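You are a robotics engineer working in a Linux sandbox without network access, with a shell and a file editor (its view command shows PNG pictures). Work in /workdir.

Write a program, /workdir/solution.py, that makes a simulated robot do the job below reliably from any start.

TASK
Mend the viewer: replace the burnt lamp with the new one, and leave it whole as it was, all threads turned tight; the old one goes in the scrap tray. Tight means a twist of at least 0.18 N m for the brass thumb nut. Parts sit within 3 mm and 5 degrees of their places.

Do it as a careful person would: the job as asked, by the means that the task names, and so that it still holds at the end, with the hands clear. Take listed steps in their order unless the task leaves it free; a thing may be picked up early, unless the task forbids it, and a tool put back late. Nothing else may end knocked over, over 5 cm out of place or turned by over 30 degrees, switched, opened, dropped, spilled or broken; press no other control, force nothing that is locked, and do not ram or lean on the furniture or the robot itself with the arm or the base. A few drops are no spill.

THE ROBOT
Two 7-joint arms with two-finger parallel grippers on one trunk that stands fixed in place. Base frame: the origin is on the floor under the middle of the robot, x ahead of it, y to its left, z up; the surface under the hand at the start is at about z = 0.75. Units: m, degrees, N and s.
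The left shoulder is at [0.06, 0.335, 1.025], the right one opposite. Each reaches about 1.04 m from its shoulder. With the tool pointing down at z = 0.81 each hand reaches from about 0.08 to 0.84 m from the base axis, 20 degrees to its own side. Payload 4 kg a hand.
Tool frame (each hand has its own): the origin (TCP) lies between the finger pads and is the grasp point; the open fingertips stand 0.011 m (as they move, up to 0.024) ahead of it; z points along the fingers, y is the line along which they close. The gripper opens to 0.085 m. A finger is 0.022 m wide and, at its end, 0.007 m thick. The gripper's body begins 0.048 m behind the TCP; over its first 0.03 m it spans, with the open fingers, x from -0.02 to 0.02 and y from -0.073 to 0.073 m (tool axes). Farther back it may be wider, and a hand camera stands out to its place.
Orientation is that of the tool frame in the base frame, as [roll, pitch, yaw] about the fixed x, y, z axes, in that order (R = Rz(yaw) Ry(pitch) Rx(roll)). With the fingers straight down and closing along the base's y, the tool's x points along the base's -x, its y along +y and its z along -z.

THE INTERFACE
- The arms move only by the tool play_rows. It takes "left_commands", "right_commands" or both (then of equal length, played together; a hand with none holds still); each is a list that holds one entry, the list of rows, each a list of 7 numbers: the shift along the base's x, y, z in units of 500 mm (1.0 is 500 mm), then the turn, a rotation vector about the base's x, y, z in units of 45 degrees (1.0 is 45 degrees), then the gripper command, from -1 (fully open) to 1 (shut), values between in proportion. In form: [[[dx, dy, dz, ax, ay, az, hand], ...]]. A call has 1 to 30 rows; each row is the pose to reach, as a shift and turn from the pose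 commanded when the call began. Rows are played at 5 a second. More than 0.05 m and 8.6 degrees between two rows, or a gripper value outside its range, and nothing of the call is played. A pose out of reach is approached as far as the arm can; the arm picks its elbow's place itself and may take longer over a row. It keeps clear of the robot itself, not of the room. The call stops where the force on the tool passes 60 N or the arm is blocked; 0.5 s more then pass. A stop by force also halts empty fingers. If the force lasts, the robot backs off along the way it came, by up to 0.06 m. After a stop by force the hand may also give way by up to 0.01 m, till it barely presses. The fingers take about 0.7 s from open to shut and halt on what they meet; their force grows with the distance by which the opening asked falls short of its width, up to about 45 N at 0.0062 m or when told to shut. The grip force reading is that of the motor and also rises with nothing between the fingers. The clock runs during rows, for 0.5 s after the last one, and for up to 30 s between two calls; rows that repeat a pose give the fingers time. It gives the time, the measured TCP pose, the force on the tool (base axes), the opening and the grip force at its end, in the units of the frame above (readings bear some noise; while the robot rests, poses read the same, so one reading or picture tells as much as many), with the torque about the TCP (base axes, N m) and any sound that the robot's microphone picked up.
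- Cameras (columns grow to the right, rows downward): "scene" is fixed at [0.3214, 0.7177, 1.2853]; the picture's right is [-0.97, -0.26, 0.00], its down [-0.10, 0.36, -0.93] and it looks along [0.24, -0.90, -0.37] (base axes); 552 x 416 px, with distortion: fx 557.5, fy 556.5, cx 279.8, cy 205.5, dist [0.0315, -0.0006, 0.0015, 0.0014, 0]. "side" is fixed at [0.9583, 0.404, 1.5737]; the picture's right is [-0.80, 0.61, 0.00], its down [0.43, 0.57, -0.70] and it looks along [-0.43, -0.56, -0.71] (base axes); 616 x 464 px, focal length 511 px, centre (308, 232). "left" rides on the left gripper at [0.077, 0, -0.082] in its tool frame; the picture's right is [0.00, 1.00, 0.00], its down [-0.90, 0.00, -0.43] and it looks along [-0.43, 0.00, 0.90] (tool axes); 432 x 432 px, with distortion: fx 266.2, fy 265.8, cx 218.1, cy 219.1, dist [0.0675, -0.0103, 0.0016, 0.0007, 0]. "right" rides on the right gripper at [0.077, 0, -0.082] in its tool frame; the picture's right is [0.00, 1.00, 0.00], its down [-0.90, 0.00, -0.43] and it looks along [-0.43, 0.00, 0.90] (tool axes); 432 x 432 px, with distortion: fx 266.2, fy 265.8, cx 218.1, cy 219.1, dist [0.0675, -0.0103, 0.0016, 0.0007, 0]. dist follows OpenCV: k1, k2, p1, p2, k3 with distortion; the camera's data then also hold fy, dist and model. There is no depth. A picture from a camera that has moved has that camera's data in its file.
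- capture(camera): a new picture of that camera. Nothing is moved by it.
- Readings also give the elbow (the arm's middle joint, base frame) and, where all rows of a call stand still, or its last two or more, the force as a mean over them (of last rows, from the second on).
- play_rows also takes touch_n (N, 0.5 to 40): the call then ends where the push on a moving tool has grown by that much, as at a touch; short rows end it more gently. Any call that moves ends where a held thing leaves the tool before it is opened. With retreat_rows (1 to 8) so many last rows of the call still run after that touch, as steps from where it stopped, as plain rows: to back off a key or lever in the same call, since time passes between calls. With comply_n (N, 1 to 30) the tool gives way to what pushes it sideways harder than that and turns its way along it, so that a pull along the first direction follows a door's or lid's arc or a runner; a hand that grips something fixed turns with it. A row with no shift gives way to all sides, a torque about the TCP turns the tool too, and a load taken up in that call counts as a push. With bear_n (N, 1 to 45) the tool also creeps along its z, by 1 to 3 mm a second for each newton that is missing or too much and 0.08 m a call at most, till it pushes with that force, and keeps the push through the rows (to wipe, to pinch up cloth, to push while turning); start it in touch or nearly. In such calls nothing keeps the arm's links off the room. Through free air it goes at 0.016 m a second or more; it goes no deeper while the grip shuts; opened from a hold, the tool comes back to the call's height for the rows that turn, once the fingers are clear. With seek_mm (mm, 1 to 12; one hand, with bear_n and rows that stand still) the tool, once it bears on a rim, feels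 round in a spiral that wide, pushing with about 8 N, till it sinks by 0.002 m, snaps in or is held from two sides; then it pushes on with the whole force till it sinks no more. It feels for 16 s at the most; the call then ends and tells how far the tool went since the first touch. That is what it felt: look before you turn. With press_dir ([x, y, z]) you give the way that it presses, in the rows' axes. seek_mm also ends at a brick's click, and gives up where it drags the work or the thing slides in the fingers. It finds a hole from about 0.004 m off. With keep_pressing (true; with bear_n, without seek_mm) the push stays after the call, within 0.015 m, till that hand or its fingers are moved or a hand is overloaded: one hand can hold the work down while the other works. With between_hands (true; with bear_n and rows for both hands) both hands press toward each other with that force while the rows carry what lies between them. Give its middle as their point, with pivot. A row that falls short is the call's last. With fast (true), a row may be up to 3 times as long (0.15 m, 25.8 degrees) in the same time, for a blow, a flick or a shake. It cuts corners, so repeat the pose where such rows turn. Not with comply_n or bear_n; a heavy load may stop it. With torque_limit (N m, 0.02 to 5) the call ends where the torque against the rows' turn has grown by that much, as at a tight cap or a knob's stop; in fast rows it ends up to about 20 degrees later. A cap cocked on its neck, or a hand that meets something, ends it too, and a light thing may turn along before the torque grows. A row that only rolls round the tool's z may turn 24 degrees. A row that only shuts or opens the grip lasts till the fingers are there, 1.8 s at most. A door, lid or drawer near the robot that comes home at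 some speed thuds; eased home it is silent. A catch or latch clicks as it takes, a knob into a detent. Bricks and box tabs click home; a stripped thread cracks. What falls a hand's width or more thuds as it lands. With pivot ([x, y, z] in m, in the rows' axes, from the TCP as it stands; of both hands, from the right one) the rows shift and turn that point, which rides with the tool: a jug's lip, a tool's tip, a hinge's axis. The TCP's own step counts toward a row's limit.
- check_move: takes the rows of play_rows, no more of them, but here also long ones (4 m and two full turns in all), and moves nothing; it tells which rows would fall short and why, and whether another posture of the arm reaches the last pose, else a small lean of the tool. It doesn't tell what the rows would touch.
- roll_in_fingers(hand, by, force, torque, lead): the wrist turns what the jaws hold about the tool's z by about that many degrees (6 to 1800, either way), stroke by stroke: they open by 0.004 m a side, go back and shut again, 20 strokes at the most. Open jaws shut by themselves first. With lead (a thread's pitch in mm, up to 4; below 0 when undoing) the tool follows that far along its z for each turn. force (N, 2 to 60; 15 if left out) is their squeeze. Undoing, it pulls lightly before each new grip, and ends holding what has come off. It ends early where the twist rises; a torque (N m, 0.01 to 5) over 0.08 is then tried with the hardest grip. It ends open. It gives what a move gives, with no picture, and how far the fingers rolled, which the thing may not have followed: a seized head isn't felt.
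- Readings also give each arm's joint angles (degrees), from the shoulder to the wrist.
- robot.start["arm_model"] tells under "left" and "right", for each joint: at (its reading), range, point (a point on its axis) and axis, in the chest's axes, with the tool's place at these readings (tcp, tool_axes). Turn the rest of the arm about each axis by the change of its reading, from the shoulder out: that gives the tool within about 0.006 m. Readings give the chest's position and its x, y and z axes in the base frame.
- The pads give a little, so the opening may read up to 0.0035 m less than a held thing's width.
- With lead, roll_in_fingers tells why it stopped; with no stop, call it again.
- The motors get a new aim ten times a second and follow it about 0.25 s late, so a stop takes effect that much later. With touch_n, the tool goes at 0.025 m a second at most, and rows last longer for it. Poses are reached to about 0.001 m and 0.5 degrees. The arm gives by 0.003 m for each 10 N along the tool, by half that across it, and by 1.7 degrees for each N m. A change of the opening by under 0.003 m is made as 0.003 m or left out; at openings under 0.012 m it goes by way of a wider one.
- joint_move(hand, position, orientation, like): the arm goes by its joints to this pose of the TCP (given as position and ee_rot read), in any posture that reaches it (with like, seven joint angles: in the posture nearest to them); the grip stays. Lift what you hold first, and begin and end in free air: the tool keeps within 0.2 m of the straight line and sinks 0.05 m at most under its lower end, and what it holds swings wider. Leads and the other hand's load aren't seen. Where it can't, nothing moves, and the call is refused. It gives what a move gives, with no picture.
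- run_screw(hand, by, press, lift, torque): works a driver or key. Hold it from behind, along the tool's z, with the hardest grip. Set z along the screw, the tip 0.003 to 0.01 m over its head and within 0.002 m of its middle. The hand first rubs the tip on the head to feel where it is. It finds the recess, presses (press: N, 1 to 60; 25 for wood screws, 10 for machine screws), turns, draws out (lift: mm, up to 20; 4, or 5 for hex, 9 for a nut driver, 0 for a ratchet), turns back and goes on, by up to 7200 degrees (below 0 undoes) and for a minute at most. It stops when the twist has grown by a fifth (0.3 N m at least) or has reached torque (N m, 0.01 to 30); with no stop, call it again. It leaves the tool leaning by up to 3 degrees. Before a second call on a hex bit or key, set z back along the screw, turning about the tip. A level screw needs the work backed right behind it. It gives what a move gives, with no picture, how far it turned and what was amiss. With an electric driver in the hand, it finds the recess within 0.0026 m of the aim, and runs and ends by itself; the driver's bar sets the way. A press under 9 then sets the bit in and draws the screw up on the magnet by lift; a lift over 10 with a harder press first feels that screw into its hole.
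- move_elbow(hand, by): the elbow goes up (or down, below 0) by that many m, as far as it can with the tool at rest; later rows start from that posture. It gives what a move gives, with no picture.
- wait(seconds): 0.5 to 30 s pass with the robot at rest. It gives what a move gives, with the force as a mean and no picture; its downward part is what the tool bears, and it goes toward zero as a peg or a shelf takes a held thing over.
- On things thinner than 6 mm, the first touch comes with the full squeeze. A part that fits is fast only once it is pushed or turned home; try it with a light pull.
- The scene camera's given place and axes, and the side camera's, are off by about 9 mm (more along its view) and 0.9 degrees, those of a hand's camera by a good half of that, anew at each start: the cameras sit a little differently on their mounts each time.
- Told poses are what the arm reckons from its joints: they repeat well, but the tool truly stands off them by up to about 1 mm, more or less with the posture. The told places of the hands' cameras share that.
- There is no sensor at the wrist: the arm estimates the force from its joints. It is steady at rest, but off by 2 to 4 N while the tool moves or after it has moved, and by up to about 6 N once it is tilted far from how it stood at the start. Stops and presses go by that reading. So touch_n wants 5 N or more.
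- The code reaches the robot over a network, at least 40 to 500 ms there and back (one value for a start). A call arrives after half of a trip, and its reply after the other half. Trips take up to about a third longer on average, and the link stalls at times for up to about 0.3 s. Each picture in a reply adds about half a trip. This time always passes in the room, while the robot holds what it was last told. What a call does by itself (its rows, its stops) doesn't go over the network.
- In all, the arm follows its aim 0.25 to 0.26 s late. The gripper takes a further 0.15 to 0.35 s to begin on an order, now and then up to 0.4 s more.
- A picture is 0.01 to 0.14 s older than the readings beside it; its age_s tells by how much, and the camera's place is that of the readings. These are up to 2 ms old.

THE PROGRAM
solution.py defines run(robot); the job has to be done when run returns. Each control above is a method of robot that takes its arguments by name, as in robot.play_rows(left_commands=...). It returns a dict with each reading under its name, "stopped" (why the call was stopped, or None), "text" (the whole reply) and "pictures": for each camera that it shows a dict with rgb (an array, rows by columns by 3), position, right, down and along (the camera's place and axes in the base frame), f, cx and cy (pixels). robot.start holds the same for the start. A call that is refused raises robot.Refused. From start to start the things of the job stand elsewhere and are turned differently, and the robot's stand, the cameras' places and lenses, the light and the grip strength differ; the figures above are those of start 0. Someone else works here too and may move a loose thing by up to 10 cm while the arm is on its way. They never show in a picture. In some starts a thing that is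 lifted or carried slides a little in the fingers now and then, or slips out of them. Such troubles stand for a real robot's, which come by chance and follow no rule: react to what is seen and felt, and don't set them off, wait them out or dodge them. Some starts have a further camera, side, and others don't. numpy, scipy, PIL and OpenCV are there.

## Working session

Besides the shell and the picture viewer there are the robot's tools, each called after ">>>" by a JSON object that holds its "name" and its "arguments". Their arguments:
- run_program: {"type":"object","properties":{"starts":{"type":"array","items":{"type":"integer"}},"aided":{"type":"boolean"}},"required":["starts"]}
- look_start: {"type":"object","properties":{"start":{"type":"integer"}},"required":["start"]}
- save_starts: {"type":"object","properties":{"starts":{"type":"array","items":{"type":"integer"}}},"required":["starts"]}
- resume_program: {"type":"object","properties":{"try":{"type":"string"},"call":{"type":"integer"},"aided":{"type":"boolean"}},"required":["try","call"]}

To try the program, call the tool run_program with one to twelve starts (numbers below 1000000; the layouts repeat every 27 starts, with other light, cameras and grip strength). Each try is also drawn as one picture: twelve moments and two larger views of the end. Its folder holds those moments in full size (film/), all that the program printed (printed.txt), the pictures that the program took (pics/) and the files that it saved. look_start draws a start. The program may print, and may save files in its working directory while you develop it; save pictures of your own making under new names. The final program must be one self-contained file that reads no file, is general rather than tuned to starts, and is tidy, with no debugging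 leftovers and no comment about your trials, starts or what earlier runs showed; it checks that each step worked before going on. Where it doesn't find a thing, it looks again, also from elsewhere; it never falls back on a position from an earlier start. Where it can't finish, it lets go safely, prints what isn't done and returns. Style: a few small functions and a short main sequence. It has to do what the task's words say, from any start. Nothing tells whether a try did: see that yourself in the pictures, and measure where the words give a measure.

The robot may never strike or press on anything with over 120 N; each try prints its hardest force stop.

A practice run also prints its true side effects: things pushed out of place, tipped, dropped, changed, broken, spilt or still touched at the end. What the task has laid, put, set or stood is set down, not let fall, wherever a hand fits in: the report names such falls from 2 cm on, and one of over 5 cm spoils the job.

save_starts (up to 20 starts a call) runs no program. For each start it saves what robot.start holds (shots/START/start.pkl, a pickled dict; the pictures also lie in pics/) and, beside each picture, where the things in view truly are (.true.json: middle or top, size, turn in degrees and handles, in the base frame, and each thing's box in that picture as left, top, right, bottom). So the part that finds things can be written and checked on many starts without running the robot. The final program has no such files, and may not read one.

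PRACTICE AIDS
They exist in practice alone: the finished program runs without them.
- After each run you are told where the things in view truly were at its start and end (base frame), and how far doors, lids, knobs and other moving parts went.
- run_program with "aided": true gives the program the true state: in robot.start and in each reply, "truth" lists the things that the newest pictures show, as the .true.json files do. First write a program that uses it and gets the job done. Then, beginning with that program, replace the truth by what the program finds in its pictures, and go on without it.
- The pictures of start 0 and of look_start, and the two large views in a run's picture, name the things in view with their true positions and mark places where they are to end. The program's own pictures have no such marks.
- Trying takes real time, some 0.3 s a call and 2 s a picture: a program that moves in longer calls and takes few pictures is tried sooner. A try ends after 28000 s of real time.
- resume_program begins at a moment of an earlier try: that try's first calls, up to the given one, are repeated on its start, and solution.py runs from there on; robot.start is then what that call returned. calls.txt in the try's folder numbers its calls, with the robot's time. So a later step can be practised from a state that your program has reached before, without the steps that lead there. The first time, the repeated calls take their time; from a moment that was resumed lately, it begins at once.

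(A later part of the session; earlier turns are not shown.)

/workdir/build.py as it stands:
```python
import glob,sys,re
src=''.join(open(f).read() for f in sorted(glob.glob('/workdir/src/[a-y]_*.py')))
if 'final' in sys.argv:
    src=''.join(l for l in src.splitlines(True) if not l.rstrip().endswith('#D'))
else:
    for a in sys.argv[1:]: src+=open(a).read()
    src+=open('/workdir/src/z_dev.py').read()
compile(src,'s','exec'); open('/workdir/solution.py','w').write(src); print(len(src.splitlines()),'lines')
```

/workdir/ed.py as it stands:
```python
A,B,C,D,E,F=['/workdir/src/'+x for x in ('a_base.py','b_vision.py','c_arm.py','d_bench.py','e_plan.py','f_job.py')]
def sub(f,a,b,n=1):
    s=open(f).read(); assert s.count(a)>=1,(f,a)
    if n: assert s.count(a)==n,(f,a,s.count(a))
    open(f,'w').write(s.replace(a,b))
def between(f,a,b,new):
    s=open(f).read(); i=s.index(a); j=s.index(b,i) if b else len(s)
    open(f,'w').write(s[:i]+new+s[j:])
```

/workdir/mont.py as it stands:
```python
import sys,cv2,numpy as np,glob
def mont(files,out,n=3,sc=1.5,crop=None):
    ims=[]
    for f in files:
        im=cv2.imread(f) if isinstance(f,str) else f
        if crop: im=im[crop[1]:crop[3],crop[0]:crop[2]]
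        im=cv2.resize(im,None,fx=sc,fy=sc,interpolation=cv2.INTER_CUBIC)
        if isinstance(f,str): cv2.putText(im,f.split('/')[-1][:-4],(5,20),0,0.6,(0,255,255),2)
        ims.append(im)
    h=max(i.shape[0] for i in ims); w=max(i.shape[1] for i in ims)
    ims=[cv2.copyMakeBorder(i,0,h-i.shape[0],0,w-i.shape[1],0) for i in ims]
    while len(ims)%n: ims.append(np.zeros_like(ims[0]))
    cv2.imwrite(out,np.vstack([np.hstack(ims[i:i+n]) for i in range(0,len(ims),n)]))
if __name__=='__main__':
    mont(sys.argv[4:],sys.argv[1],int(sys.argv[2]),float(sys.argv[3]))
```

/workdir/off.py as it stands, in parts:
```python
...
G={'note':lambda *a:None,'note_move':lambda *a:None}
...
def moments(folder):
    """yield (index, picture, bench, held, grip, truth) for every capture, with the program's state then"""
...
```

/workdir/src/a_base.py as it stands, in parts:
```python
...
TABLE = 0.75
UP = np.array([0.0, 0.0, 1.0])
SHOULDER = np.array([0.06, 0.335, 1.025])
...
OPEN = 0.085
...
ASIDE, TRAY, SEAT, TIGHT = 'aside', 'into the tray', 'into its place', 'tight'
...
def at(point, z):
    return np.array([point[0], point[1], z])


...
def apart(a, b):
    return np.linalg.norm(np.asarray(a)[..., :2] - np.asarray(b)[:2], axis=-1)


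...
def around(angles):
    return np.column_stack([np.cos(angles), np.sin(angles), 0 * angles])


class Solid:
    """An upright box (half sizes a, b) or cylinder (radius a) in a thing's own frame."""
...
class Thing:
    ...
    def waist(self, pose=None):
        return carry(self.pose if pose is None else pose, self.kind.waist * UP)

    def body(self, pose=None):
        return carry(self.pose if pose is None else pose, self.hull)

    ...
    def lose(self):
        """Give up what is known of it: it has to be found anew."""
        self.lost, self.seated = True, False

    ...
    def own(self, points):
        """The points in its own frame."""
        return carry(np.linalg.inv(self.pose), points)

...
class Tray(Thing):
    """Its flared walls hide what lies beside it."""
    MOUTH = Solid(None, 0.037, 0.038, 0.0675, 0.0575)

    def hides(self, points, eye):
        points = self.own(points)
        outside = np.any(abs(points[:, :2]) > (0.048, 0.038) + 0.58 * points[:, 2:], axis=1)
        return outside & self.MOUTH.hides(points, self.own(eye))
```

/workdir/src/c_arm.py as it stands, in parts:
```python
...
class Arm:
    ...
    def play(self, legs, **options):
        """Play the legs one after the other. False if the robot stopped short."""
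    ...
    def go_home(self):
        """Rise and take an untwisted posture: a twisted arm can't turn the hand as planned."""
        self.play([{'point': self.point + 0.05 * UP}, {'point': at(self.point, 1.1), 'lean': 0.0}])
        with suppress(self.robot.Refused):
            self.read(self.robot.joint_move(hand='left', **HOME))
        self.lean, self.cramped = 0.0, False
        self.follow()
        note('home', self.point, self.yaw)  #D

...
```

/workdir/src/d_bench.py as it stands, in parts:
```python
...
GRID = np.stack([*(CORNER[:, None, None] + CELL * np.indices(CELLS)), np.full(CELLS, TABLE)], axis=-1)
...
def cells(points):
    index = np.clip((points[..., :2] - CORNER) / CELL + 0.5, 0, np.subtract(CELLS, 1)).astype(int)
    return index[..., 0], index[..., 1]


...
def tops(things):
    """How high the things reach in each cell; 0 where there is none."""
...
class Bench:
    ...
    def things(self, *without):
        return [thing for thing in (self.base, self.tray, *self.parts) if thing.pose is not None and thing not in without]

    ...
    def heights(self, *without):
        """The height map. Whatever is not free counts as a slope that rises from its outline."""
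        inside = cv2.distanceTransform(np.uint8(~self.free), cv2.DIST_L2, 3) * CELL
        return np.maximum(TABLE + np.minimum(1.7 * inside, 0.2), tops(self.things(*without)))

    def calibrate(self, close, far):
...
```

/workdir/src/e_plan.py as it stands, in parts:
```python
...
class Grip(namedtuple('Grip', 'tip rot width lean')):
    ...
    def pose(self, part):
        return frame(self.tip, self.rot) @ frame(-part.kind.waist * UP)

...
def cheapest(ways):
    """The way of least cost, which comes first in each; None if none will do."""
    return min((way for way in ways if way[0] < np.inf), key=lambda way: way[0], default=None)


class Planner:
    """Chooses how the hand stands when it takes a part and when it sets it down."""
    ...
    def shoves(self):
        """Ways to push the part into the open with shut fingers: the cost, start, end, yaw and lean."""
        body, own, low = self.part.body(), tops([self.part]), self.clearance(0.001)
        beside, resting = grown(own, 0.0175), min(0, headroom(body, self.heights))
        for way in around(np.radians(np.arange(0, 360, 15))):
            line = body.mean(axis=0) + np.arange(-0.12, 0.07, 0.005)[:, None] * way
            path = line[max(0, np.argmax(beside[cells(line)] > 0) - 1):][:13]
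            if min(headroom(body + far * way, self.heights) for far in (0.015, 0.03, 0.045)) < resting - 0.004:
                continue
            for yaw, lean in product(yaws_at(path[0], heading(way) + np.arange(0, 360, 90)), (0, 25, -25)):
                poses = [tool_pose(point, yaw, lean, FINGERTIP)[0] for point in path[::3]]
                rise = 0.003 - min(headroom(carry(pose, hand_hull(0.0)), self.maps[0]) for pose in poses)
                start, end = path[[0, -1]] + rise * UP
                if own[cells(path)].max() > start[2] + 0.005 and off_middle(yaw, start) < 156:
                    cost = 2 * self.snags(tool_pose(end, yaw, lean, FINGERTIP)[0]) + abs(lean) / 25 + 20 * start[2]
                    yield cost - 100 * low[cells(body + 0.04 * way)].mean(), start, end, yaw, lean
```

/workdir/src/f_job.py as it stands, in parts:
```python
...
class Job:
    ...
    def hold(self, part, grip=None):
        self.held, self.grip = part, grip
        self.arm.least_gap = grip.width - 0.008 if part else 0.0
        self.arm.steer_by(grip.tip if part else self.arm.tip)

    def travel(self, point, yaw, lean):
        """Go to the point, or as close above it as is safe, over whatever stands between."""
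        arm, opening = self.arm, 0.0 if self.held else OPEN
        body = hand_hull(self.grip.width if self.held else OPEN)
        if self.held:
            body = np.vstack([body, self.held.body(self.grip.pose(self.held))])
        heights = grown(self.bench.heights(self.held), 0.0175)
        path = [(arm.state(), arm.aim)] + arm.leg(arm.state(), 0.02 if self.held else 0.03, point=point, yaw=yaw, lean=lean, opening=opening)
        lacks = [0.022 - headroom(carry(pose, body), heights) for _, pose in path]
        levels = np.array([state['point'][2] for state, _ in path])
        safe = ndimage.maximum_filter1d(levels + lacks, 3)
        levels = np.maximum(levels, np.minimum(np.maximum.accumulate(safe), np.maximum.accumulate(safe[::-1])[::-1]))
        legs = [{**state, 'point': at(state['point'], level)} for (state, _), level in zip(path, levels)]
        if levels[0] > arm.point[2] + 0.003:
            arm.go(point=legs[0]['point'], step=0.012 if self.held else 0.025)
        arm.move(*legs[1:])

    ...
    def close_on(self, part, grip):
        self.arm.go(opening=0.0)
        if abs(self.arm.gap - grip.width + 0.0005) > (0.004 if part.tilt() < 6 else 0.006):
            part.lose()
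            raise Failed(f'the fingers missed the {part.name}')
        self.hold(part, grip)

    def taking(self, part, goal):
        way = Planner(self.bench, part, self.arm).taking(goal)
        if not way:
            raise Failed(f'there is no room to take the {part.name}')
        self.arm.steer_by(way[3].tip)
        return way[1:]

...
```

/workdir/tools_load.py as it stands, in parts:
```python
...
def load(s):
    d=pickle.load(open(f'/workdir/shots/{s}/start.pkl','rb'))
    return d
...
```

```bash
cd /workdir && cat off.py | head -40; cat > t34.py <<'E'
import pickle,sys,numpy as np
def calls(run):
    f=open(f'runs/{run}/calls.pkl','rb')
    while True:
        try: yield pickle.load(f)
        except EOFError: return
run,a,b=sys.argv[1],int(sys.argv[2]),int(sys.argv[3])
for k,(name,kw,r) in enumerate(calls(run)):
    if a<=k<=b and name!='capture':
        print(k,name,np.round(r['left_position'],2),np.round(r['left_joint angles']).astype(int),np.round(r['left_elbow'],2),'OOR' if 'out of reach' in r['text'] else '')
E
python3 t34.py 024_start148 945 1012; grep -n -i "refus" runs/024_start148/calls.txt | head -5
```

```text
"""offline helpers"""
import json,cv2,numpy as np,glob,os,re
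from mont import mont
G={'note':lambda *a:None,'note_move':lambda *a:None}
def loadsrc(names=None):
    src=''.join(open(f).read() for f in sorted(glob.glob('/workdir/src/[a-y]_*.py')))
    exec(compile(src,'src','exec'),G); return G
loadsrc(); globals().update(G)
np.set_printoptions(suppress=True,precision=4,linewidth=200)
NOM=None
def shot(path):
    d=json.load(open(path[:-4]+'.json')); d['rgb']=cv2.imread(path)[...,::-1].copy(); return d
def tool_of(d):
    cam=frame(d['position'],Rot.from_matrix(np.column_stack([d['right'],d['down'],d['along']])))
    a=np.arctan2(0.077,0.16); m=np.column_stack([[0,1,0],[-np.cos(a),0,-np.sin(a)],[-np.sin(a),0,np.cos(a)]])
    return cam@np.linalg.inv(frame([0.077,0,-0.082],Rot.from_matrix(m)))
def pic(path,gap,mount):
    d=shot(path); p=Picture(d,tool_of(d),gap,mount); p.rgb=d['rgb']; return p
def draw(p,group,others=(),sc=2,crop=None,hand=False):
    im=cv2.resize(p.rgb[...,::-1],None,fx=sc,fy=sc,interpolation=cv2.INTER_CUBIC)
    im=(255*(im/255.)**0.75).astype(np.uint8)
    pts,_=p.edges(list(group),list(others)); px=(p.project(pts)+0.5)*sc-0.5
    for q in px: cv2.circle(im,tuple(int(v*16) for v in q),16,(0,0,255),-1,cv2.LINE_AA,4)
    if hand:
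        for s in p.hand.solids:
            for q in (p.project(carry(p.hand.pose,s.edges(np.array([1,0,0.]))[0]))+0.5)*sc: cv2.circle(im,tuple(int(v) for v in q),1,(255,0,255),-1)
    if crop:
        c=px.mean(0).astype(int) if len(px) else np.array(im.shape[:2])//2; im=cv2.getRectSubPix(im,(crop,crop),tuple(map(float,c)))
    return im
def viewer(x,y,yaw,names=('diffuser','plate','sleeve','bridge','nut')):
    b=Thing('base',pose=frame([x,y,TABLE],spin(yaw))); g=[b]
    for n,s in [('burnt lamp',(0,0,.022)),('diffuser',(0,0,.022)),('plate',(0,0,.058)),('sleeve',(.07,0,.07)),('sleeve',(-.07,0,.07)),('bridge',(0,0,.12)),('nut',(.07,0,.132)),('nut',(-.07,0,.132))]:
        if n in names: t=Thing(n,s); t.pose=b.pose@t.seat; g.append(t)
    return g

import pickle
def calls(folder):
    out=[]
    with open(folder+'/calls.pkl','rb') as f:
        while True:
945 play_rows [0.69 0.12 0.81] [  7  58   9  71 -56  57 -68] [0.41 0.3  1.25] 
946 play_rows [0.44 0.34 0.8 ] [ 77  66  59 130   1  11 -99] [ 0.15 -0.04  1.19] 
948 play_rows [0.44 0.34 0.8 ] [ 77  66  59 130   1  11 -99] [ 0.15 -0.04  1.19] 
949 play_rows [0.44 0.34 0.78] [  76   69   56  130   -1    9 -100] [ 0.16 -0.05  1.17] 
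950 play_rows [0.44 0.34 0.78] [  76   69   56  130   -1    9 -100] [ 0.16 -0.05  1.17] 
951 play_rows [0.44 0.34 0.79] [  77   67   57  130    0   10 -100] [ 0.16 -0.05  1.18] 
952 play_rows [0.44 0.34 0.84] [ 79  61  63 131   3  15 -96] [ 0.14 -0.03  1.23] 
954 play_rows [0.44 0.34 1.1 ] [130   1 136  99  -2  70   6] [0.06 0.31 1.44] 
956 play_rows [0.47 0.33 0.9 ] [156 -35 139 100  32  67  19] [0.28 0.41 1.37] 
958 play_rows [0.42 0.34 0.9 ] [153 -15 149 126  25  33 -48] [0.16 0.36 1.43] 
960 play_rows [0.45 0.38 0.9 ] [137 -25 148 111   1  48 -87] [0.2  0.44 1.41] 
962 play_rows [0.44 0.34 0.84] [ 175  -60  122  129   87   98 -175] [0.42 0.35 1.24] 
964 play_rows [0.44 0.34 0.84] [ 175  -60  122  129   87   98 -175] [0.42 0.34 1.24] 
965 play_rows [0.45 0.34 0.83] [ 176  -61  123  129   88   98 -175] [0.43 0.34 1.23] OOR
966 play_rows [0.45 0.35 1.12] [ 124  -41   76   83   41  104 -101] [0.22 0.55 1.35] 
967 joint_move [0.45 0.2  1.12] [ 21  13   4  78  -1  89 -18] [0.15 0.3  1.43] 
968 play_rows [0.45 0.36 1.1 ] [ 6  2 12 96 -2 70  4] [0.08 0.33 1.45] 
970 play_rows [0.46 0.37 0.89] [ -1  30  17 100 -18  62 -32] [0.27 0.34 1.39] 
972 play_rows [0.42 0.36 0.89] [-15  14  -7 125  -6  30  30] [0.16 0.36 1.43] 
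974 play_rows [0.45 0.32 0.89] [ -2  24 -17 109  24  52  63] [0.23 0.34 1.41] 
976 play_rows [0.46 0.36 0.84] [-16  48  10  88 -29  80 -21] [0.36 0.42 1.3 ] 
978 play_rows [0.46 0.36 0.84] [-16  48  10  89 -29  79 -20] [0.36 0.42 1.31] 
979 play_rows [0.46 0.36 0.78] [-16  54   9  89 -30  73 -18] [0.39 0.43 1.27] 
980 play_rows [0.46 0.36 0.78] [-16  54   9  90 -30  73 -18] [0.39 0.43 1.27] 
982 play_rows [0.45 0.36 0.8 ] [-16  51  10  90 -30  75 -19] [0.37 0.43 1.29] 
983 play_rows [0.45 0.34 0.8 ] [  67   70   60  106  -10   48 -103] [ 0.22 -0.03  1.17] 
985 play_rows [0.45 0.34 0.8 ] [  67   70   60  106  -10   48 -103] [ 0.22 -0.03  1.17] 
986 play_rows [0.45 0.34 0.78] [  66   72   58  106  -12   47 -104] [ 0.23 -0.03  1.15] 
987 play_rows [0.45 0.34 0.78] [  66   72   58  106  -12   47 -104] [ 0.23 -0.03  1.15] 
988 play_rows [0.45 0.34 0.79] [  67   70   60  106  -10   48 -103] [ 0.23 -0.03  1.16] 
989 play_rows [0.45 0.34 0.84] [  68   66   63  107   -8   51 -101] [ 0.21 -0.02  1.19] 
991 play_rows [0.45 0.35 1.1 ] [102 -26  77  98  31  78 -29] [0.11 0.5  1.4 ] 
993 play_rows [0.46 0.38 0.89] [128 -42 121 101  28  64 -74] [0.24 0.54 1.34] 
995 play_rows [0.42 0.36 0.89] [112 -40  96 127  55  49 -31] [0.17 0.57 1.35] 
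997 play_rows [0.45 0.33 0.89] [140 -52  96 112  61  83  26] [0.32 0.53 1.29] 
999 play_rows [0.45 0.35 0.84] [128 -56 101 116  62  68   2] [0.28 0.59 1.27] 
1001 play_rows [0.45 0.35 0.84] [128 -56 101 116  62  68   3] [0.28 0.59 1.27] 
1002 play_rows [0.45 0.35 0.78] [131 -61 108 118  70  62  -3] [0.31 0.6  1.23] 
1003 play_rows [0.45 0.35 0.78] [131 -61 108 118  70  62  -3] [0.31 0.6  1.23] 
1005 play_rows [0.45 0.35 0.81] [130 -59 105 118  67  64  -1] [0.3  0.59 1.25] 
1006 play_rows [0.59 0.08 0.95] [ 175  -67   90   64   69  100 -104] [0.45 0.35 1.2 ] OOR
1007 play_rows [0.59 0.08 0.95] [ 176  -67   90   63   69  100 -104] [0.44 0.35 1.2 ] OOR
1008 play_rows [0.64 0.16 0.8 ] [166 -79  95  69  78  89 -84] [0.46 0.42 1.11] 
1010 play_rows [0.64 0.16 0.8 ] [166 -79  95  69  78  89 -84] [0.46 0.42 1.11] 
1011 play_rows [0.65 0.16 0.78] [166 -80  96  70  79  87 -85] [0.46 0.42 1.1 ] 
1012 play_rows [0.64 0.16 0.78] [166 -81  96  70  79  87 -85] [0.47 0.42 1.1 ] 
```

```bash
cd /workdir && ls runs/024_start138 runs/024_start138/film | head -30; cat runs/024_start138/printed.txt | tail -8 | cut -c1-300; grep -n -E "INJECT|mishap|search|FIT close|home|stopp" runs/024_start138/log.txt | tail -32 | cut -c1-330
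```

```text
runs/024_start138:
calls.pkl
calls.txt
film
film.png
log.txt
pics
printed.txt
solution.py

runs/024_start138/film:
00_0s.png
01_23s.png
02_54s.png
03_77s.png
04_93s.png
05_114s.png
06_143s.png
07_177s.png
08_210s.png
09_251s.png
10_323s.png
11_363s.png
Starting over: the part slipped out of the fingers.
Stopped, because the nut is not to be found. Not done: nut aside, nut aside, bridge aside, sleeve aside, sleeve aside, plate aside, diffuser aside, burnt lamp into the tray, new lamp into its place, nut into its place, nut tight, nut tight
2:home [0.4501 0.1996 1.1085] 179.89999999999998
22:search tray None [(0.65, [0.52, -0.216, 0.75])]
29:FIT close tray 0.57 [ 0.5188 -0.2159  0.75  ] tilt 0.0 moved [0. 0. 0.] err [-1.2 -0.9  0. ] tilt None dyaw -0.1
30:search new lamp None [(0.81, [0.643, 0.177, 0.75]), (0.31, [0.829, -0.276, 0.765]), (0.26, [0.555, 0.011, 0.947]), (0.23, [0.515, 0.008, 0.912]), (0.18, [0.615, 0.032, 0.912]), (0.16, [0.562, 0.038, 0.835])]
37:FIT close new lamp 0.75 [0.6435 0.1771 0.75  ] tilt 0.0 moved [0. 0. 0.] err [ 0.5 -0.9  0. ] tilt 0 dyaw 0.0
87:INJECT nut [0.5884, 0.1061, 0.9] 0.0
89:!! mishap the part slipped out of the fingers
94:search nut None [(0.49, [0.593, 0.467, 0.765])]
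101:FIT close nut 0.20 [0.5936 0.4676 0.765 ] tilt 90.0 moved [0. 0. 0.] err [ 121.5 -152.7    0. ] tilt 90 dyaw 0.0
108:search nut 0.54 [(0.34, [0.578, 0.469, 0.765]), (0.27, [0.617, 0.468, 0.765])]
115:FIT close nut 0.20 [0.5779 0.4618 0.765 ] tilt 90.0 moved [0. 0. 0.] err [ 116.5 -148.8    0. ] tilt 90 dyaw 0.0
122:FIT close nut 0.20 [0.5931 0.4688 0.765 ] tilt 90.0 moved [0. 0. 0.] err [ 121.7 -151.9    0. ] tilt 90 dyaw 0.0
129:search nut 0.42 [(0.37, [0.576, 0.468, 0.765]), (0.32, [0.633, 0.492, 0.765]), (0.29, [0.591, 0.495, 0.765])]
136:FIT close nut 0.23 [0.5792 0.4615 0.769 ] tilt 98.3 moved [ 0.9 -0.4  4. ] err [ 118.  -149.5    2.9] tilt 90 dyaw 0.0
143:FIT close nut 0.26 [0.6309 0.5092 0.765 ] tilt 90.0 moved [0. 0. 0.] err [ 157.4 -110.     0. ] tilt 90 dyaw 0.0
150:FIT close nut 0.22 [0.5911 0.4744 0.7698] tilt 95.4 moved [-1.1  1.1  4.8] err [ 115.7 -140.8    4.1] tilt 90 dyaw 0.0
157:search nut 0.64 [(0.4, [0.634, 0.467, 0.765]), (0.3, [0.573, 0.486, 0.765]), (0.11, [0.398, -0.111, 0.765])]
164:FIT close nut 0.19 [0.5925 0.4689 0.765 ] tilt 90.0 moved [0. 0. 0.] err [ 121.2 -151.8    0. ] tilt 90 dyaw 0.0
171:FIT close nut 0.20 [0.5915 0.4736 0.765 ] tilt 90.0 moved [0. 0. 0.] err [ 116.2 -142.1    0. ] tilt 90 dyaw 0.0
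180:    self.search(thing)
182:  File "solution.py", line 1160, in search
```

```bash
cd /workdir && sed -n 87,176p runs/024_start138/log.txt | grep '^  m' | cut -c1-150 | awk 'NR<=45'; python3 - <<'E'
import cv2,glob
fs=sorted(glob.glob('/workdir/runs/024_start138/film/*.png'))
ims=[cv2.imread(f) for f in fs]; print(ims[0].shape)
import numpy as np
sel=[ims[i] for i in (3,4,5,6,8,11)]
sel=[cv2.resize(i,(520,int(520*i.shape[0]/i.shape[1]))) for i in sel]
cv2.imwrite('/workdir/v/a.png',np.vstack([np.hstack(sel[:3]),np.hstack(sel[3:])]))
E
```

```text
  m t210.2 [0.555 0.16  0.782] y210 l-0.0 e0.0 err [ 33.4 -53.9 101.9] r[ 0.2 -0.2 35.4] F[-0.8  0.2  1.9] gap 0.0000  
  m t211.8 [0.5884 0.1062 0.8839] y245 l-0.0 e0.0 err [-0.   0.1  0.1] r[-0.5 -0.1  0. ] F[-0.2 -0.1  2.1] gap 0.0140  
  m t212.8 [0.5884 0.1062 0.898 ] y245 l-0.0 e0.0 err [-0.   0.1  1.1] r[-0.4 -0.1  0. ] F[-1.4 -0.5  0.9] gap 0.0140  
  m t215.8 [0.5885 0.1062 1.08  ] y168 l12.0 e0.0 err [0.2 0.2 0.8] r[ 0.   0.2 -0.1] F[-0.4  0.7  0.2] gap 0.0848  
  m t220.1 [0.6051 0.4506 0.8755] y142 l-12.0 e0.0 err [ 0.4 -0.6  0.5] r[ 0.1  0.4 -0.1] F[-0.3  1.  -0.4] gap 0.0848  
  m t223.3 [0.5678 0.4511 0.8755] y217 l12.0 e0.0 err [-0.3  1.1  0.2] r[-0.3 -0.1  0.1] F[-2.5 -0.2 -0.7] gap 0.0848  
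  m t226.5 [0.578  0.487  0.8755] y292 l-12.0 e0.0 err [0.2 1.1 0.9] r[-0.4 -0.1  0.1] F[-1.9 -1.2 -0.7] gap 0.0848  
  m t234.2 [0.54 0.22 1.08] y173 l12.0 e0.0 err [-1.  -0.1  0.6] r[ 0.3  0.3 -0. ] F[-1.1 -0.1 -1.7] gap 0.0848  
  m t237.8 [0.54 0.   1.08] y163 l12.0 e0.0 err [0.4 1.1 1.2] r[ 0.1  0.3 -0.2] F[-2.3  0.9  0.4] gap 0.0848  
  m t240.8 [ 0.54 -0.22  1.08] y155 l12.0 e8.3 err [0.  1.  0.2] r[ 0.4  0.2 -0. ] F[-1.4  1.7 -1.2] gap 0.0848  
  m t247.8 [0.6029 0.4542 0.8755] y142 l-12.0 e0.0 err [0.3 0.6 0.5] r[-0.2  0.3  0.2] F[-0.6 -1.2  0.8] gap 0.0848  
  m t251.0 [0.5656 0.4545 0.8755] y217 l12.0 e0.0 err [-0.   0.   0.7] r[-0.2  0.1  0.2] F[-0.1  0.8  2. ] gap 0.0848  
  m t255.0 [0.5755 0.4904 0.8755] y292 l-12.0 e0.0 err [-0.6  0.1 -0.2] r[-0.5 -0.3 -0. ] F[0.2 1.  0.5] gap 0.0848  
  m t259.5 [0.6154 0.4891 0.8755] y291 l-12.0 e0.0 err [-0.4  0.6 -0.1] r[-0.3 -0.1  0.1] F[-1.   1.8  1.9] gap 0.0848  
  m t262.9 [0.6048 0.4534 0.8755] y216 l12.0 e0.0 err [-0.5  0.4  0.1] r[-0.3  0.3  0.1] F[-2.2  2.  -0.3] gap 0.0848  
  m t266.1 [0.6421 0.4524 0.8755] y141 l-12.0 e0.0 err [0.4 0.3 0.7] r[0.1 0.2 0.1] F[-1.7  0.9  1.1] gap 0.0848  
  m t272.9 [0.42 0.22 1.08] y171 l12.0 e0.0 err [0.  0.4 0.7] r[-0.   0.   0.1] F[-1.7  2.1  0.9] gap 0.0848  
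  m t275.7 [0.42 0.   1.08] y159 l12.0 e0.0 err [0.2 0.1 0.1] r[ 0.3  0.4 -0. ] F[-2.4  1.7 -0.4] gap 0.0848  
  m t278.7 [ 0.42 -0.22  1.08] y151 l12.0 e0.0 err [ 0.1  0.4 -0.7] r[0.1 0.3 0.1] F[-0.5 -1.  -1.4] gap 0.0848  
  m t287.1 [0.6008 0.4529 0.8755] y142 l-12.0 e0.0 err [ 0.3 -0.4  1.1] r[0.2 0.4 0.3] F[-1.1  0.5  0.4] gap 0.0848  
  m t290.2 [0.5635 0.4533 0.8755] y217 l12.0 e0.0 err [-0.1 -0.1  0.8] r[-0.4 -0.2  0.3] F[-1.1 -0.2  1.3] gap 0.0848  
  m t294.2 [0.5735 0.4892 0.8755] y292 l-12.0 e0.0 err [-0.3 -0.7 -0.2] r[-0.4 -0.4 -0.2] F[-1.3  1.   0. ] gap 0.0848  
  m t299.1 [0.6295 0.5107 0.8755] y293 l-12.0 e0.0 err [-0.2  0.1  0.1] r[-0.2 -0.2  0.1] F[-1.3 -1.1 -0.1] gap 0.0848  
  m t302.2 [0.6199 0.4747 0.8755] y218 l12.0 e0.0 err [-0.6  0.1 -0.1] r[-0.1  0.  -0.1] F[-0.1 -0.1  1.4] gap 0.0848  
  m t305.7 [0.6572 0.4748 0.8755] y143 l-12.0 e0.0 err [-0.7  0.2  0. ] r[0.  0.2 0.1] F[-1.5  0.6 -1. ] gap 0.0848  
  m t309.9 [0.6036 0.4829 0.8755] y145 l-12.0 e0.0 err [-0.1 -0.2  0.3] r[ 0.   0.2 -0.1] F[-0.6  0.3 -1.6] gap 0.0848  
  m t313.3 [0.5663 0.4814 0.8755] y220 l12.0 e0.0 err [-0.5  0.4  0.8] r[-0.3  0.1  0. ] F[-1.1  1.3  1.1] gap 0.0848  
  m t316.5 [0.5745 0.5178 0.8755] y295 l-12.0 e0.0 err [-0.2 -0.2  0.3] r[-0.2 -0.2 -0.2] F[-0.7  0.6  0.5] gap 0.0848  
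  m t323.3 [0.64 0.22 1.08] y174 l12.0 e0.0 err [-0.4 -0.5  0.7] r[-0.2  0.4 -0.4] F[-1.9  0.4 -1.5] gap 0.0848  
  m t326.1 [0.64 0.   1.08] y165 l12.0 e0.0 err [-1.2  0.3 -0.3] r[ 0.3  0.3 -0.1] F[-1.8  0.1  0.5] gap 0.0848  
  m t329.7 [ 0.64 -0.22  1.08] y158 l12.0 e18.8 err [ 0.4  0.7 -0. ] r[-0.   0.2  0.1] F[-1.5 -1.2 -1.1] gap 0.0848  
  m t338.0 [0.6453 0.4521 0.8755] y141 l-12.0 e0.0 err [ 0.  -0.   1.1] r[ 0.1  0.3 -0.1] F[-1.7 -0.7  2.5] gap 0.0848  
  m t342.0 [0.608  0.4532 0.8755] y216 l12.0 e0.0 err [-0.1 -0.1  0.2] r[-0.3  0.  -0.2] F[-1.1 -0.5  0.2] gap 0.0848  
  m t345.2 [0.6187 0.4889 0.8755] y291 l-12.0 e0.0 err [-0.1  0.8  0.1] r[-0.2 -0.3  0.1] F[-2.  -1.4  0.1] gap 0.0848  
  m t349.7 [0.5692 0.511  0.8755] y294 l-12.0 e0.0 err [-0.4  0.1  0.6] r[-0.2 -0.4  0. ] F[ 0.8 -0.6 -0.3] gap 0.0848  
  m t353.1 [0.5607 0.4747 0.8755] y219 l12.0 e0.0 err [-0.4 -0.   0.2] r[-0.3  0.2 -0.2] F[-0.9  0.7  0.5] gap 0.0848  
  m t356.3 [0.5979 0.4759 0.8755] y144 l-12.0 e0.0 err [-0.5  0.5  0.3] r[0.3 0.4 0.1] F[-1.9 -0.1  1.7] gap 0.0848  
(400, 640, 3)
```

View /workdir/v/a.png

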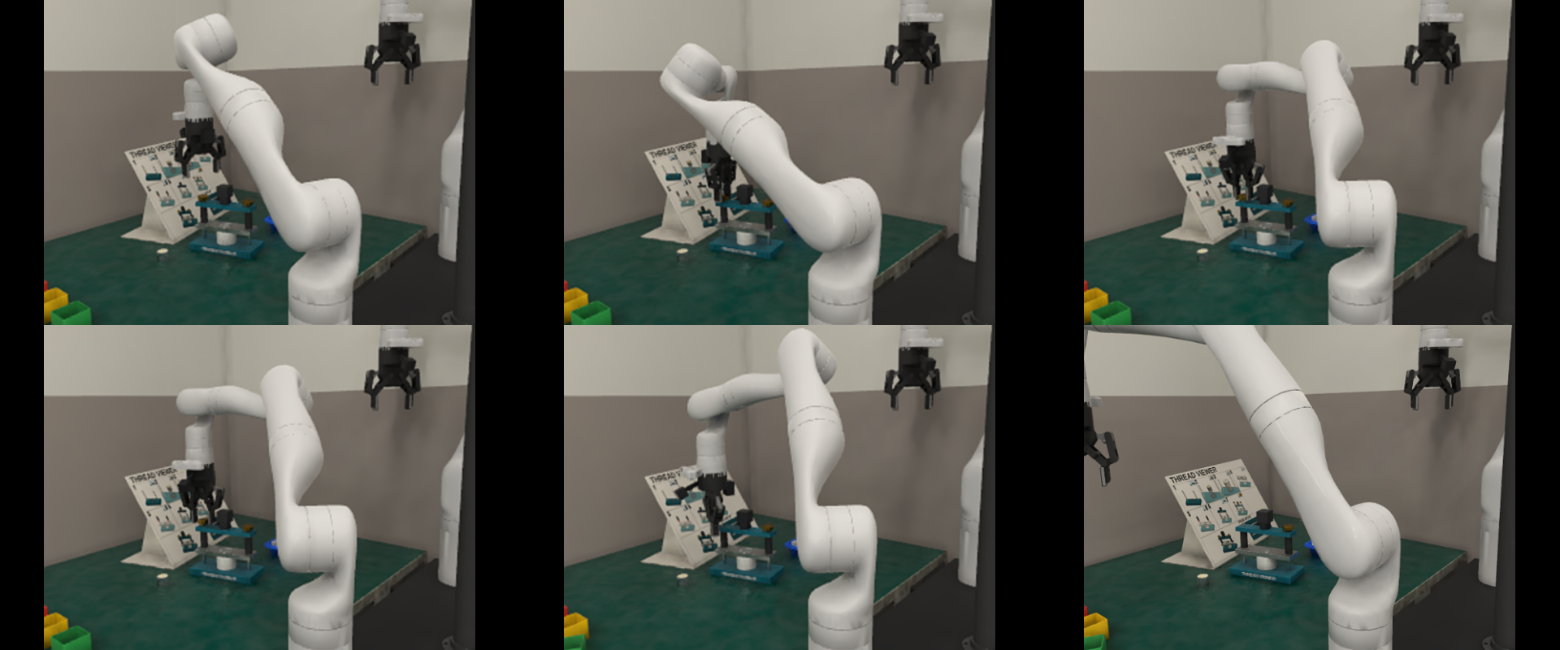

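```bash
cd /workdir && cp -r src v/src_024 && python3 - <<'E'
from ed import *
sub(C,"""        self.play([{'point': self.point + 0.05 * UP}, {'point': at(self.point, 1.1), 'lean': 0.0}])
""","""        if not self.play([{'point': self.point + 0.05 * UP}, {'point': at(self.point, 1.1), 'lean': 0.0}]):
            self.play([{'point': SHOULDER + (0.42, 0.02, 0.1), 'lean': 0.0}])
""")
sub(F,"""        arm, opening = self.arm, 0.0 if self.held else OPEN
""","""        arm, opening = self.arm, 0.0 if self.held else OPEN
        if arm.cramped and not self.held:
            arm.go_home()
""")
sub(A,'''    """Its flared walls hide what lies beside it."""
    MOUTH = Solid(None, 0.037, 0.038, 0.0675, 0.0575)
''','''    """Its flared walls hide what lies beside it."""
    MOUTH = Solid(None, 0.037, 0.038, 0.0675, 0.0575)

    def walls(self, points):
        """How high its walls stand over these points; 0 where there is none."""
        rise = np.max(abs(self.own(points)[..., :2]) - (0.046, 0.036), axis=-1) / 0.58
        return (TABLE + rise) * (abs(rise - 0.02) < 0.018)
''')
sub(D,"""        return np.maximum(TABLE + np.minimum(1.7 * inside, 0.2), tops(self.things(*without)))
""","""        heights = np.maximum(TABLE + np.minimum(1.7 * inside, 0.2), tops(self.things(*without)))
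        return heights if self.tray.pose is None else np.maximum(heights, self.tray.walls(GRID), dtype=np.float32)
""")
sub(F,"""            part.lose()
            self.hold(None)
        if not self.held and not self.arm.opening:""","""            part.lose()
            self.hold(None)
            self.bench.tray.lost |= apart(part.place, self.bench.tray.place) < 0.15
        if not self.held and not self.arm.opening:""")
E
python3 build.py; sed -n 40,80p off.py; grep -c '^home' runs/018_*/log.txt runs/02[0-2]_*/log.txt | head -30 | tr '\n' ' '
```

```text
1548 lines
        while True:
            try: out.append(pickle.load(f))
            except EOFError: break
    return out
def decode(p):
    p=dict(p); p['rgb']=cv2.imdecode(np.frombuffer(p['rgb'],np.uint8),1); return p
def pose_of(r): return frame(r['left_position'], Rot.from_euler('xyz', r['left_ee_rot'], degrees=True))
def pictures_of(folder,mount,which=None):
    cs=calls(folder); last=cs[0][2]; out=[]; k=0
    for n,kw,r in cs:
        if 'left_position' in r: last=r
        if n=='capture':
            if which is None or k in which:
                s=decode(r['pictures']['left']); p=Picture(s,pose_of(last),last['left_finger_gap'],mount); p.rgb=s['rgb']; p.truth=r.get('truth'); out.append(p)
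            k+=1
    return out
def true(truth,name): return [t for t in truth if t['name'].endswith(name)]

def moments(folder):
    """yield (index, picture, bench, held, grip, truth) for every capture, with the program's state then"""
    cs=calls(folder); last=cs[0][2]; k=-1
    for n,kw,r in cs:
        if 'left_position' in r: last=r
        if n!='capture': continue
        k+=1; st=r['state']
        def make(r=r,last=last,st=st):
            b=Bench(); b.mount[:]=st['mount']; b.free=np.unpackbits(st['free']).reshape(CELLS).astype(bool)
            for t,(pose,seated,lost,seat) in zip((b.base,b.tray,*b.parts),st['things']): t.pose,t.seated,t.lost,t.seat=pose,seated,lost,seat
            s=decode(r['pictures']['left']); p=Picture(s,pose_of(last),last['left_finger_gap'],b.mount); p.rgb=s['rgb']; p.truth=r.get('truth'); p.tool=pose_of(last); p.gap=last['left_finger_gap']
            held=None if st['held'] is None else b.parts[st['held']]; grip=st['grip'] and Grip(*st['grip'])
            if held: held.pose=p.tool@grip.pose(held)
            return p,b,held,grip
        yield k,st,make
runs/018_start74/log.txt:0 runs/018_start75/log.txt:0 runs/018_start76/log.txt:0 runs/018_start77/log.txt:0 runs/018_start78/log.txt:0 runs/018_start79/log.txt:0 runs/018_start80/log.txt:0 runs/018_start81/log.txt:0 runs/018_start82/log.txt:0 runs/018_start83/log.txt:0 runs/020_start110/log.txt:1 runs/020_start113/log.txt:1 runs/020_start114/log.txt:5 runs/020_start118/log.txt:1 runs/020_start119/log.txt:3 runs/020_start120/log.txt:1 runs/020_start121/log.txt:3 runs/020_start122/log.txt:1 runs/020_start123/log.txt:2 runs/020_start124/log.txt:1 runs/021_start124/log.txt:1 runs/021_start125/log.txt:3 runs/021_start126/log.txt:2 runs/021_start128/log.txt:1 runs/021_start129/log.txt:4 runs/021_start130/log.txt:1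 runs/021_start131/log.txt:1 runs/021_start132/log.txt:2 runs/021_start133/log.txt:2 runs/021_start134/log.txt:3 
```

```bash
cd /workdir && grep -n -E "INJECT|mishap|^==|FIT close|shove|  pic|^plan" runs/024_start146/log.txt | grep -B14 -A6 -m1 "tray is not" | cut -c1-200
```

```text
313:INJECT burnt lamp [0.5541, -0.0598, 0.9076] 0.0
315:!! mishap the part slipped out of the fingers
319:  pic 49 call 240
322:  pic 50 call 242
324:  pic 51 call 244
326:  pic 52 call 246
327:FIT close burnt lamp 0.50 [ 0.6509 -0.0354  0.765 ] tilt 90.0 moved [0. 0. 0.] err [-0.3 -1.5  0. ] tilt 90 dyaw 0.0
328:plan burnt lamp into the tray ((np.float64(7.9802966194852365), np.float64(231.24256235953385), 20), array([0.    , 0.    , 0.0143]), 0.03, np.float64(20.000000000000014))
329:== burnt lamp into the tray
330:plan burnt lamp into the tray ((np.float64(7.9802966194852365), np.float64(231.24256235953385), 20), array([0.    , 0.    , 0.0143]), 0.03, np.float64(20.000000000000014))
332:  pic 53 call 248
334:plan burnt lamp into the tray ((np.float64(7.925388788281649), np.float64(231.11731451686904), 20), array([0.    , 0.    , 0.0143]), 0.03, np.float64(20.0))
338:  pic 54 call 252
341:  pic 55 call 255
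345:!! mishap the tray is not where it should be
347:  pic 56 call 257
350:  pic 57 call 259
352:  pic 58 call 261
354:  pic 59 call 263
355:FIT close tray 0.04 [ 0.4732 -0.0472  0.75  ] tilt 0.0 moved [0. 0. 0.] err [ -16.8    5.8 -173. ] tilt None dyaw 66.8
357:  pic 60 call 265
```

```bash
cd /workdir && cat > t35.py <<'E'
from off import *
import sys,time
run,k,name,goal=sys.argv[1],int(sys.argv[2]),sys.argv[3],sys.argv[4]
class FA: yaw=200; snags=[]; point=np.array([.55,0,.9])
for i,st,make in moments('runs/'+run):
    if i!=k: continue
    p,b,held,grip=make(); part=getattr(b,name); part.lost=False
    print(part.waist(),part.pose[:3,2],b.tray.own(part.waist()),b.tray.pose[:3,:3].T@part.pose[:3,2])
    t=time.time(); pl=Planner(b,part,FA); print('t',time.time()-t,pl.heights.dtype)
    for g in (G[goal],ASIDE):
        w=pl.taking(g); print(g,w and (w[:3],w[3].tip,w[3].width,w[3].lean))
    print(cheapest(pl.shoves()))
    h=np.clip((pl.heights-TABLE)/0.06,0,1); c=cells(part.waist()); h=(h[c[0]-60:c[0]+60,c[1]-60:c[1]+60]*255).astype(np.uint8)
    h=cv2.cvtColor(cv2.resize(h,(480,480),interpolation=0),cv2.COLOR_GRAY2BGR)
    for q in part.body(): a=cells(q); cv2.circle(h,(int(a[1]-c[1]+60)*4,int(a[0]-c[0]+60)*4),2,(0,0,255),-1)
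    cv2.imwrite('v/a.png',np.hstack([h,cv2.resize(p.rgb[...,::-1],(480,480))]))
E
python3 t35.py 024_start146 53 burnt_lamp TRAY
```

```text
[ 0.6415 -0.0471  0.765 ] [-0.626  -0.7798  0.    ] [0.0546 0.0594 0.015 ] [-0.855   0.5186  0.    ]
t 0.029223918914794922 float32
into the tray None
aside None
None
```

View /workdir/v/a.png

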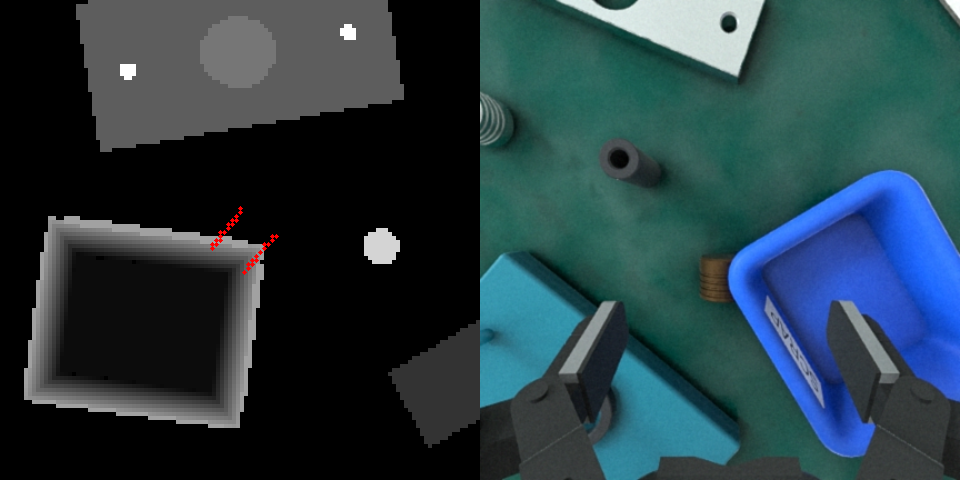

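```bash
cd /workdir && python3 - <<'E'
from ed import *
sub(A,"""        rise = np.max(abs(self.own(points)[..., :2]) - (0.046, 0.036), axis=-1) / 0.58
""","""        rise = np.linalg.norm(np.maximum(0, abs(self.own(points)[..., :2]) - (0.046, 0.036)), 4, axis=-1) / 0.58
""")
sub(E,"""        for way in around(np.radians(np.arange(0, 360, 15))):
            line = body.mean(axis=0) + np.arange(-0.12, 0.07, 0.005)[:, None] * way
""","""        for way, off in product(around(np.radians(np.arange(0, 360, 15))), np.array([0, 0.8, -0.8]) * self.part.solids[0].a):
            line = body.mean(axis=0) + off * np.cross(UP, way) + np.arange(-0.12, 0.07, 0.005)[:, None] * way
""")
sub(E,"""abs(lean) / 25 + 20 * start[2]
""","""abs(lean) / 25 + 20 * start[2] + 2 * bool(off)
""")
E
time python3 t35.py 024_start146 53 burnt_lamp TRAY;  grep -n -E "INJECT|mishap|^==|FIT close|shove|  pic|search" runs/024_start150/log.txt | grep -A22 "INJECT burnt" | cut -c1-200
```

```text
[ 0.6415 -0.0471  0.765 ] [-0.626  -0.7798  0.    ] [0.0546 0.0594 0.015 ] [-0.855   0.5186  0.    ]
t 0.027831554412841797 float32
into the tray None
aside None
(np.float64(14.834731378555297), array([ 0.6234, -0.0714,  0.765 ]), array([ 0.6389, -0.0134,  0.765 ]), np.float64(75.0), 0)
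460:INJECT burnt lamp [0.6098, 0.1249, 0.836] 0.0
462:!! mishap the part slipped out of the fingers
465:  pic 84 call 338
466:search burnt lamp None [(0.5, [0.648, 0.484, 0.765]), (0.29, [0.595, 0.47, 0.765]), (0.21, [0.778, -0.127, 0.765]), (0.15, [0.469, 0.378, 0.765]), (0.14, [0.237, 0.118, 0.765]), (0.12, [0.857, 0.2
468:  pic 85 call 340
470:  pic 86 call 342
472:  pic 87 call 344
473:FIT close burnt lamp 0.13 [0.6843 0.4715 0.7813] tilt 121.6 moved [ 8.4 -5.9 16.3] err [ -8.7 579.9  11.5] tilt 0 dyaw 0.0
475:  pic 88 call 346
477:  pic 89 call 348
479:  pic 90 call 350
480:FIT close burnt lamp 0.09 [0.5665 0.4832 0.765 ] tilt 90.0 moved [0. 0. 0.] err [-102.5  593.1    2. ] tilt 0 dyaw 0.0
482:  pic 91 call 352
484:  pic 92 call 354
486:  pic 93 call 356
487:FIT close burnt lamp 0.14 [ 0.7863 -0.1362  0.765 ] tilt 90.0 moved [0. 0. 0.] err [104.2 -13.2   2. ] tilt 0 dyaw 0.0
489:  pic 94 call 358
491:  pic 95 call 360
493:  pic 96 call 362
494:search burnt lamp 0.54 [(0.29, [0.749, 0.473, 0.765]), (0.27, [0.805, 0.035, 0.765]), (0.25, [0.544, 0.049, 0.75]), (0.13, [0.842, 0.188, 0.765]), (0.12, [0.758, -0.486, 0.765]), (0.11, [0.225, 0.
496:  pic 97 call 364
498:  pic 98 call 366
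500:  pic 99 call 368
real	0m2.101s
user	0m1.990s
sys	0m0.120s
```

```bash
cd /workdir && grep -n -E "FIT close|  pic|search" runs/024_start150/log.txt | sed -n '/search burnt/,$p' | grep -B3 -E "FIT close.*err \[ *-?[0-9]?[0-9]\.[0-9]* +-?[0-9]?[0-9]\.[0-9]* " | cut -c1-160; cat t24.py
```

```text
510:  pic 103 call 376
512:  pic 104 call 378
514:  pic 105 call 380
515:FIT close burnt lamp 0.33 [0.5441 0.0494 0.75  ] tilt 0.0 moved [0. 0. 0.] err [0.1 0.4 0. ] tilt 0 dyaw 0.0
--
524:  pic 109 call 388
526:  pic 110 call 390
528:  pic 111 call 392
529:FIT close burnt lamp 0.31 [0.544  0.0501 0.75  ] tilt 0.0 moved [0. 0. 0.] err [0.  1.1 0. ] tilt 0 dyaw 0.0
--
552:  pic 121 call 412
554:  pic 122 call 414
556:  pic 123 call 416
557:FIT close burnt lamp 0.33 [0.5438 0.0498 0.75  ] tilt 0.0 moved [0. 0. 0.] err [-0.2  0.8  0. ] tilt 0 dyaw 0.0
--
625:  pic 150 call 470
627:  pic 151 call 472
629:  pic 152 call 474
630:FIT close burnt lamp 0.25 [0.5435 0.0491 0.7502] tilt 3.3 moved [-0.8 -4.4  0.2] err [-0.1  0.7  0.2] tilt 0 dyaw 0.0
--
646:  pic 159 call 488
648:  pic 160 call 490
650:  pic 161 call 492
651:FIT close burnt lamp 0.27 [0.551  0.0426 0.7537] tilt 34.9 moved [  7.4 -10.5   3.7] err [ 2.1 -0.7  1.4] tilt 0 dyaw 0.0
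--
667:  pic 168 call 506
669:  pic 169 call 508
671:  pic 170 call 510
672:FIT close burnt lamp 0.27 [0.5441 0.0375 0.7546] tilt 39.5 moved [  0.  -16.4   4.6] err [ 0.2 -3.2  1.6] tilt 0 dyaw 0.0
from off import *
import sys
# t24.py run name k0 : three close pictures, fit from the true place, parts of the score
run,name,k0=sys.argv[1],sys.argv[2],int(sys.argv[3]); n=int(sys.argv[4]) if len(sys.argv)>4 else 3
ms=list(moments('runs/'+run)); got=[ms[k0+i][2]() for i in range(n)]; b=got[0][1]; ps=[g[0] for g in got]
for p in ps: p.mount=b.mount
part=[t for t in b.things() if t.name==name and t.lost][0]
ts=[t for p in ps for t in true(p.truth,name.split()[-1]) if 'centre' in t]; t=min(ts,key=lambda t:apart(t['centre'],part.waist())); print(t)
sc,pose=b.guesses(ps,part,[at(t['centre'],TABLE)])[0]; b.put(part,pose); sc2=b.try_leaning(ps,part,sc); print(sc,sc2,part.tilt(),part.body().mean(0))
g,o=b.scene(part)
for p in ps:
    pts,ac=p.edges(g,o); px=p.project(pts); f,c=p.nearest_edges(px,ac,1.5); e=c*np.exp(-0.5*np.sum((f-px)**2,1)/1.5**2)
    print(len(e),round(float(e.mean()),2),{k:(len(v),round(float(sample(p.masks[k],p.project(v)).mean()),2)) for k,v in p.faces(g,o).items() if len(v)},round(stands_out([p],part),2))
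ims=[draw(p,g,o,3,300) for p in ps]
for p in ps:
    c=p.project(part.body().mean(0)[None])[0]; ims.append(cv2.resize(cv2.getRectSubPix(np.dstack([p.masks[m]*255 for m in ('black','mat','pale')]),(100,100),tuple(map(float,c))),(300,300),interpolation=cv2.INTER_NEAREST))
mont(ims,'v/a.png',n,1.0)
```

```bash
cd /workdir && sed -n 558,612p runs/024_start150/log.txt | grep -v -E "^  pic" | grep -E -v "^  m" | cut -c1-220 | tail -14; python3 t19.py 024_start150:burnt:103,104,105 2>&1 | tail -3; cat t19.py
```

```text
FIT close burnt lamp 0.00 [0.4635 0.4541 0.75  ] tilt 0.0 moved [0. 0. 0.] err [-218.5  564.1    0. ] tilt 0 dyaw 0.0
FIT close burnt lamp 0.11 [0.2202 0.0277 0.758 ] tilt 79.9 moved [-0.8  0.7 -7. ] err [-311.   -21.5   -2.7] tilt 0 dyaw 0.0
plan burnt lamp into the tray ((np.float64(0.993182500822001), np.float64(179.46260077236263), 0), array([0.    , 0.    , 0.0171]), 0.03, np.float64(-7.016709298534875e-15))
== burnt lamp into the tray
plan burnt lamp into the tray ((np.float64(0.993182500822001), np.float64(179.46260077236263), 0), array([0.    , 0.    , 0.0171]), 0.03, np.float64(-7.016709298534875e-15))
FIT confirm burnt lamp 0.28 [0.5442 0.0495 0.75  ] tilt 0.0 moved [0.1 0.1 0. ] err [0.2 0.5 0. ] tilt 0 dyaw 0.0
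!! mishap the burnt lamp is not where it should be
search burnt lamp None [(0.19, [0.832, 0.239, 0.765]), (0.16, [0.812, 0.157, 0.765]), (0.15, [0.827, 0.2, 0.765]), (0.15, [0.832, 0.143, 0.765]), (0.11, [0.429, 0.311, 0.765]), (0.07, [0.227, 0.372, 0.765])]
FIT close burnt lamp 0.20 [0.8487 0.2566 0.7618] tilt 80.7 moved [-2.5 -0.9 -3.2] err [154.  368.4   0.9] tilt 0 dyaw 0.0
FIT close burnt lamp 0.15 [0.8389 0.1566 0.7682] tilt 74.6 moved [ 0.2 -0.7  3.2] err [283.6 113.1   8.7] tilt 0 dyaw 0.0
FIT close burnt lamp 0.18 [0.8393 0.1879 0.7603] tilt 80.5 moved [ 1.3 -4.1 -4.7] err [144.6 299.6  -0.6] tilt 0 dyaw 0.0
search burnt lamp 0.54 [(0.3, [0.75, 0.473, 0.765]), (0.27, [0.805, 0.032, 0.765]), (0.25, [0.545, 0.049, 0.75]), (0.22, [0.378, 0.471, 0.765]), (0.14, [0.816, 0.181, 0.765]), (0.11, [0.248, 0.276, 0.765])]
from off import *
import sys
ims=[]
for spec in sys.argv[1:]:
    run,name,ks=spec.split(':'); ms=list(moments('runs/'+run))
    for k in ks.split(','):
        p,b,held,grip=ms[int(k)][2](); im=p.rgb[...,::-1]; im=(255*(im/255.)**0.8).astype(np.uint8)
        ts=[t for t in p.truth or [] if t['name'].endswith(name) and 'centre' in t]
        px=[p.project(np.array([t['centre']]))[0] for t in ts]; c=min(px,key=lambda q:np.linalg.norm(q-216)) if px else (216,216)
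        w=120 if name=='diffuser' else 70
        ims.append(cv2.resize(cv2.getRectSubPix(im,(w,w),tuple(map(float,c))),(200,200),interpolation=cv2.INTER_CUBIC))
mont(ims,'v/a.png',min(6,len(ims)),1)
```

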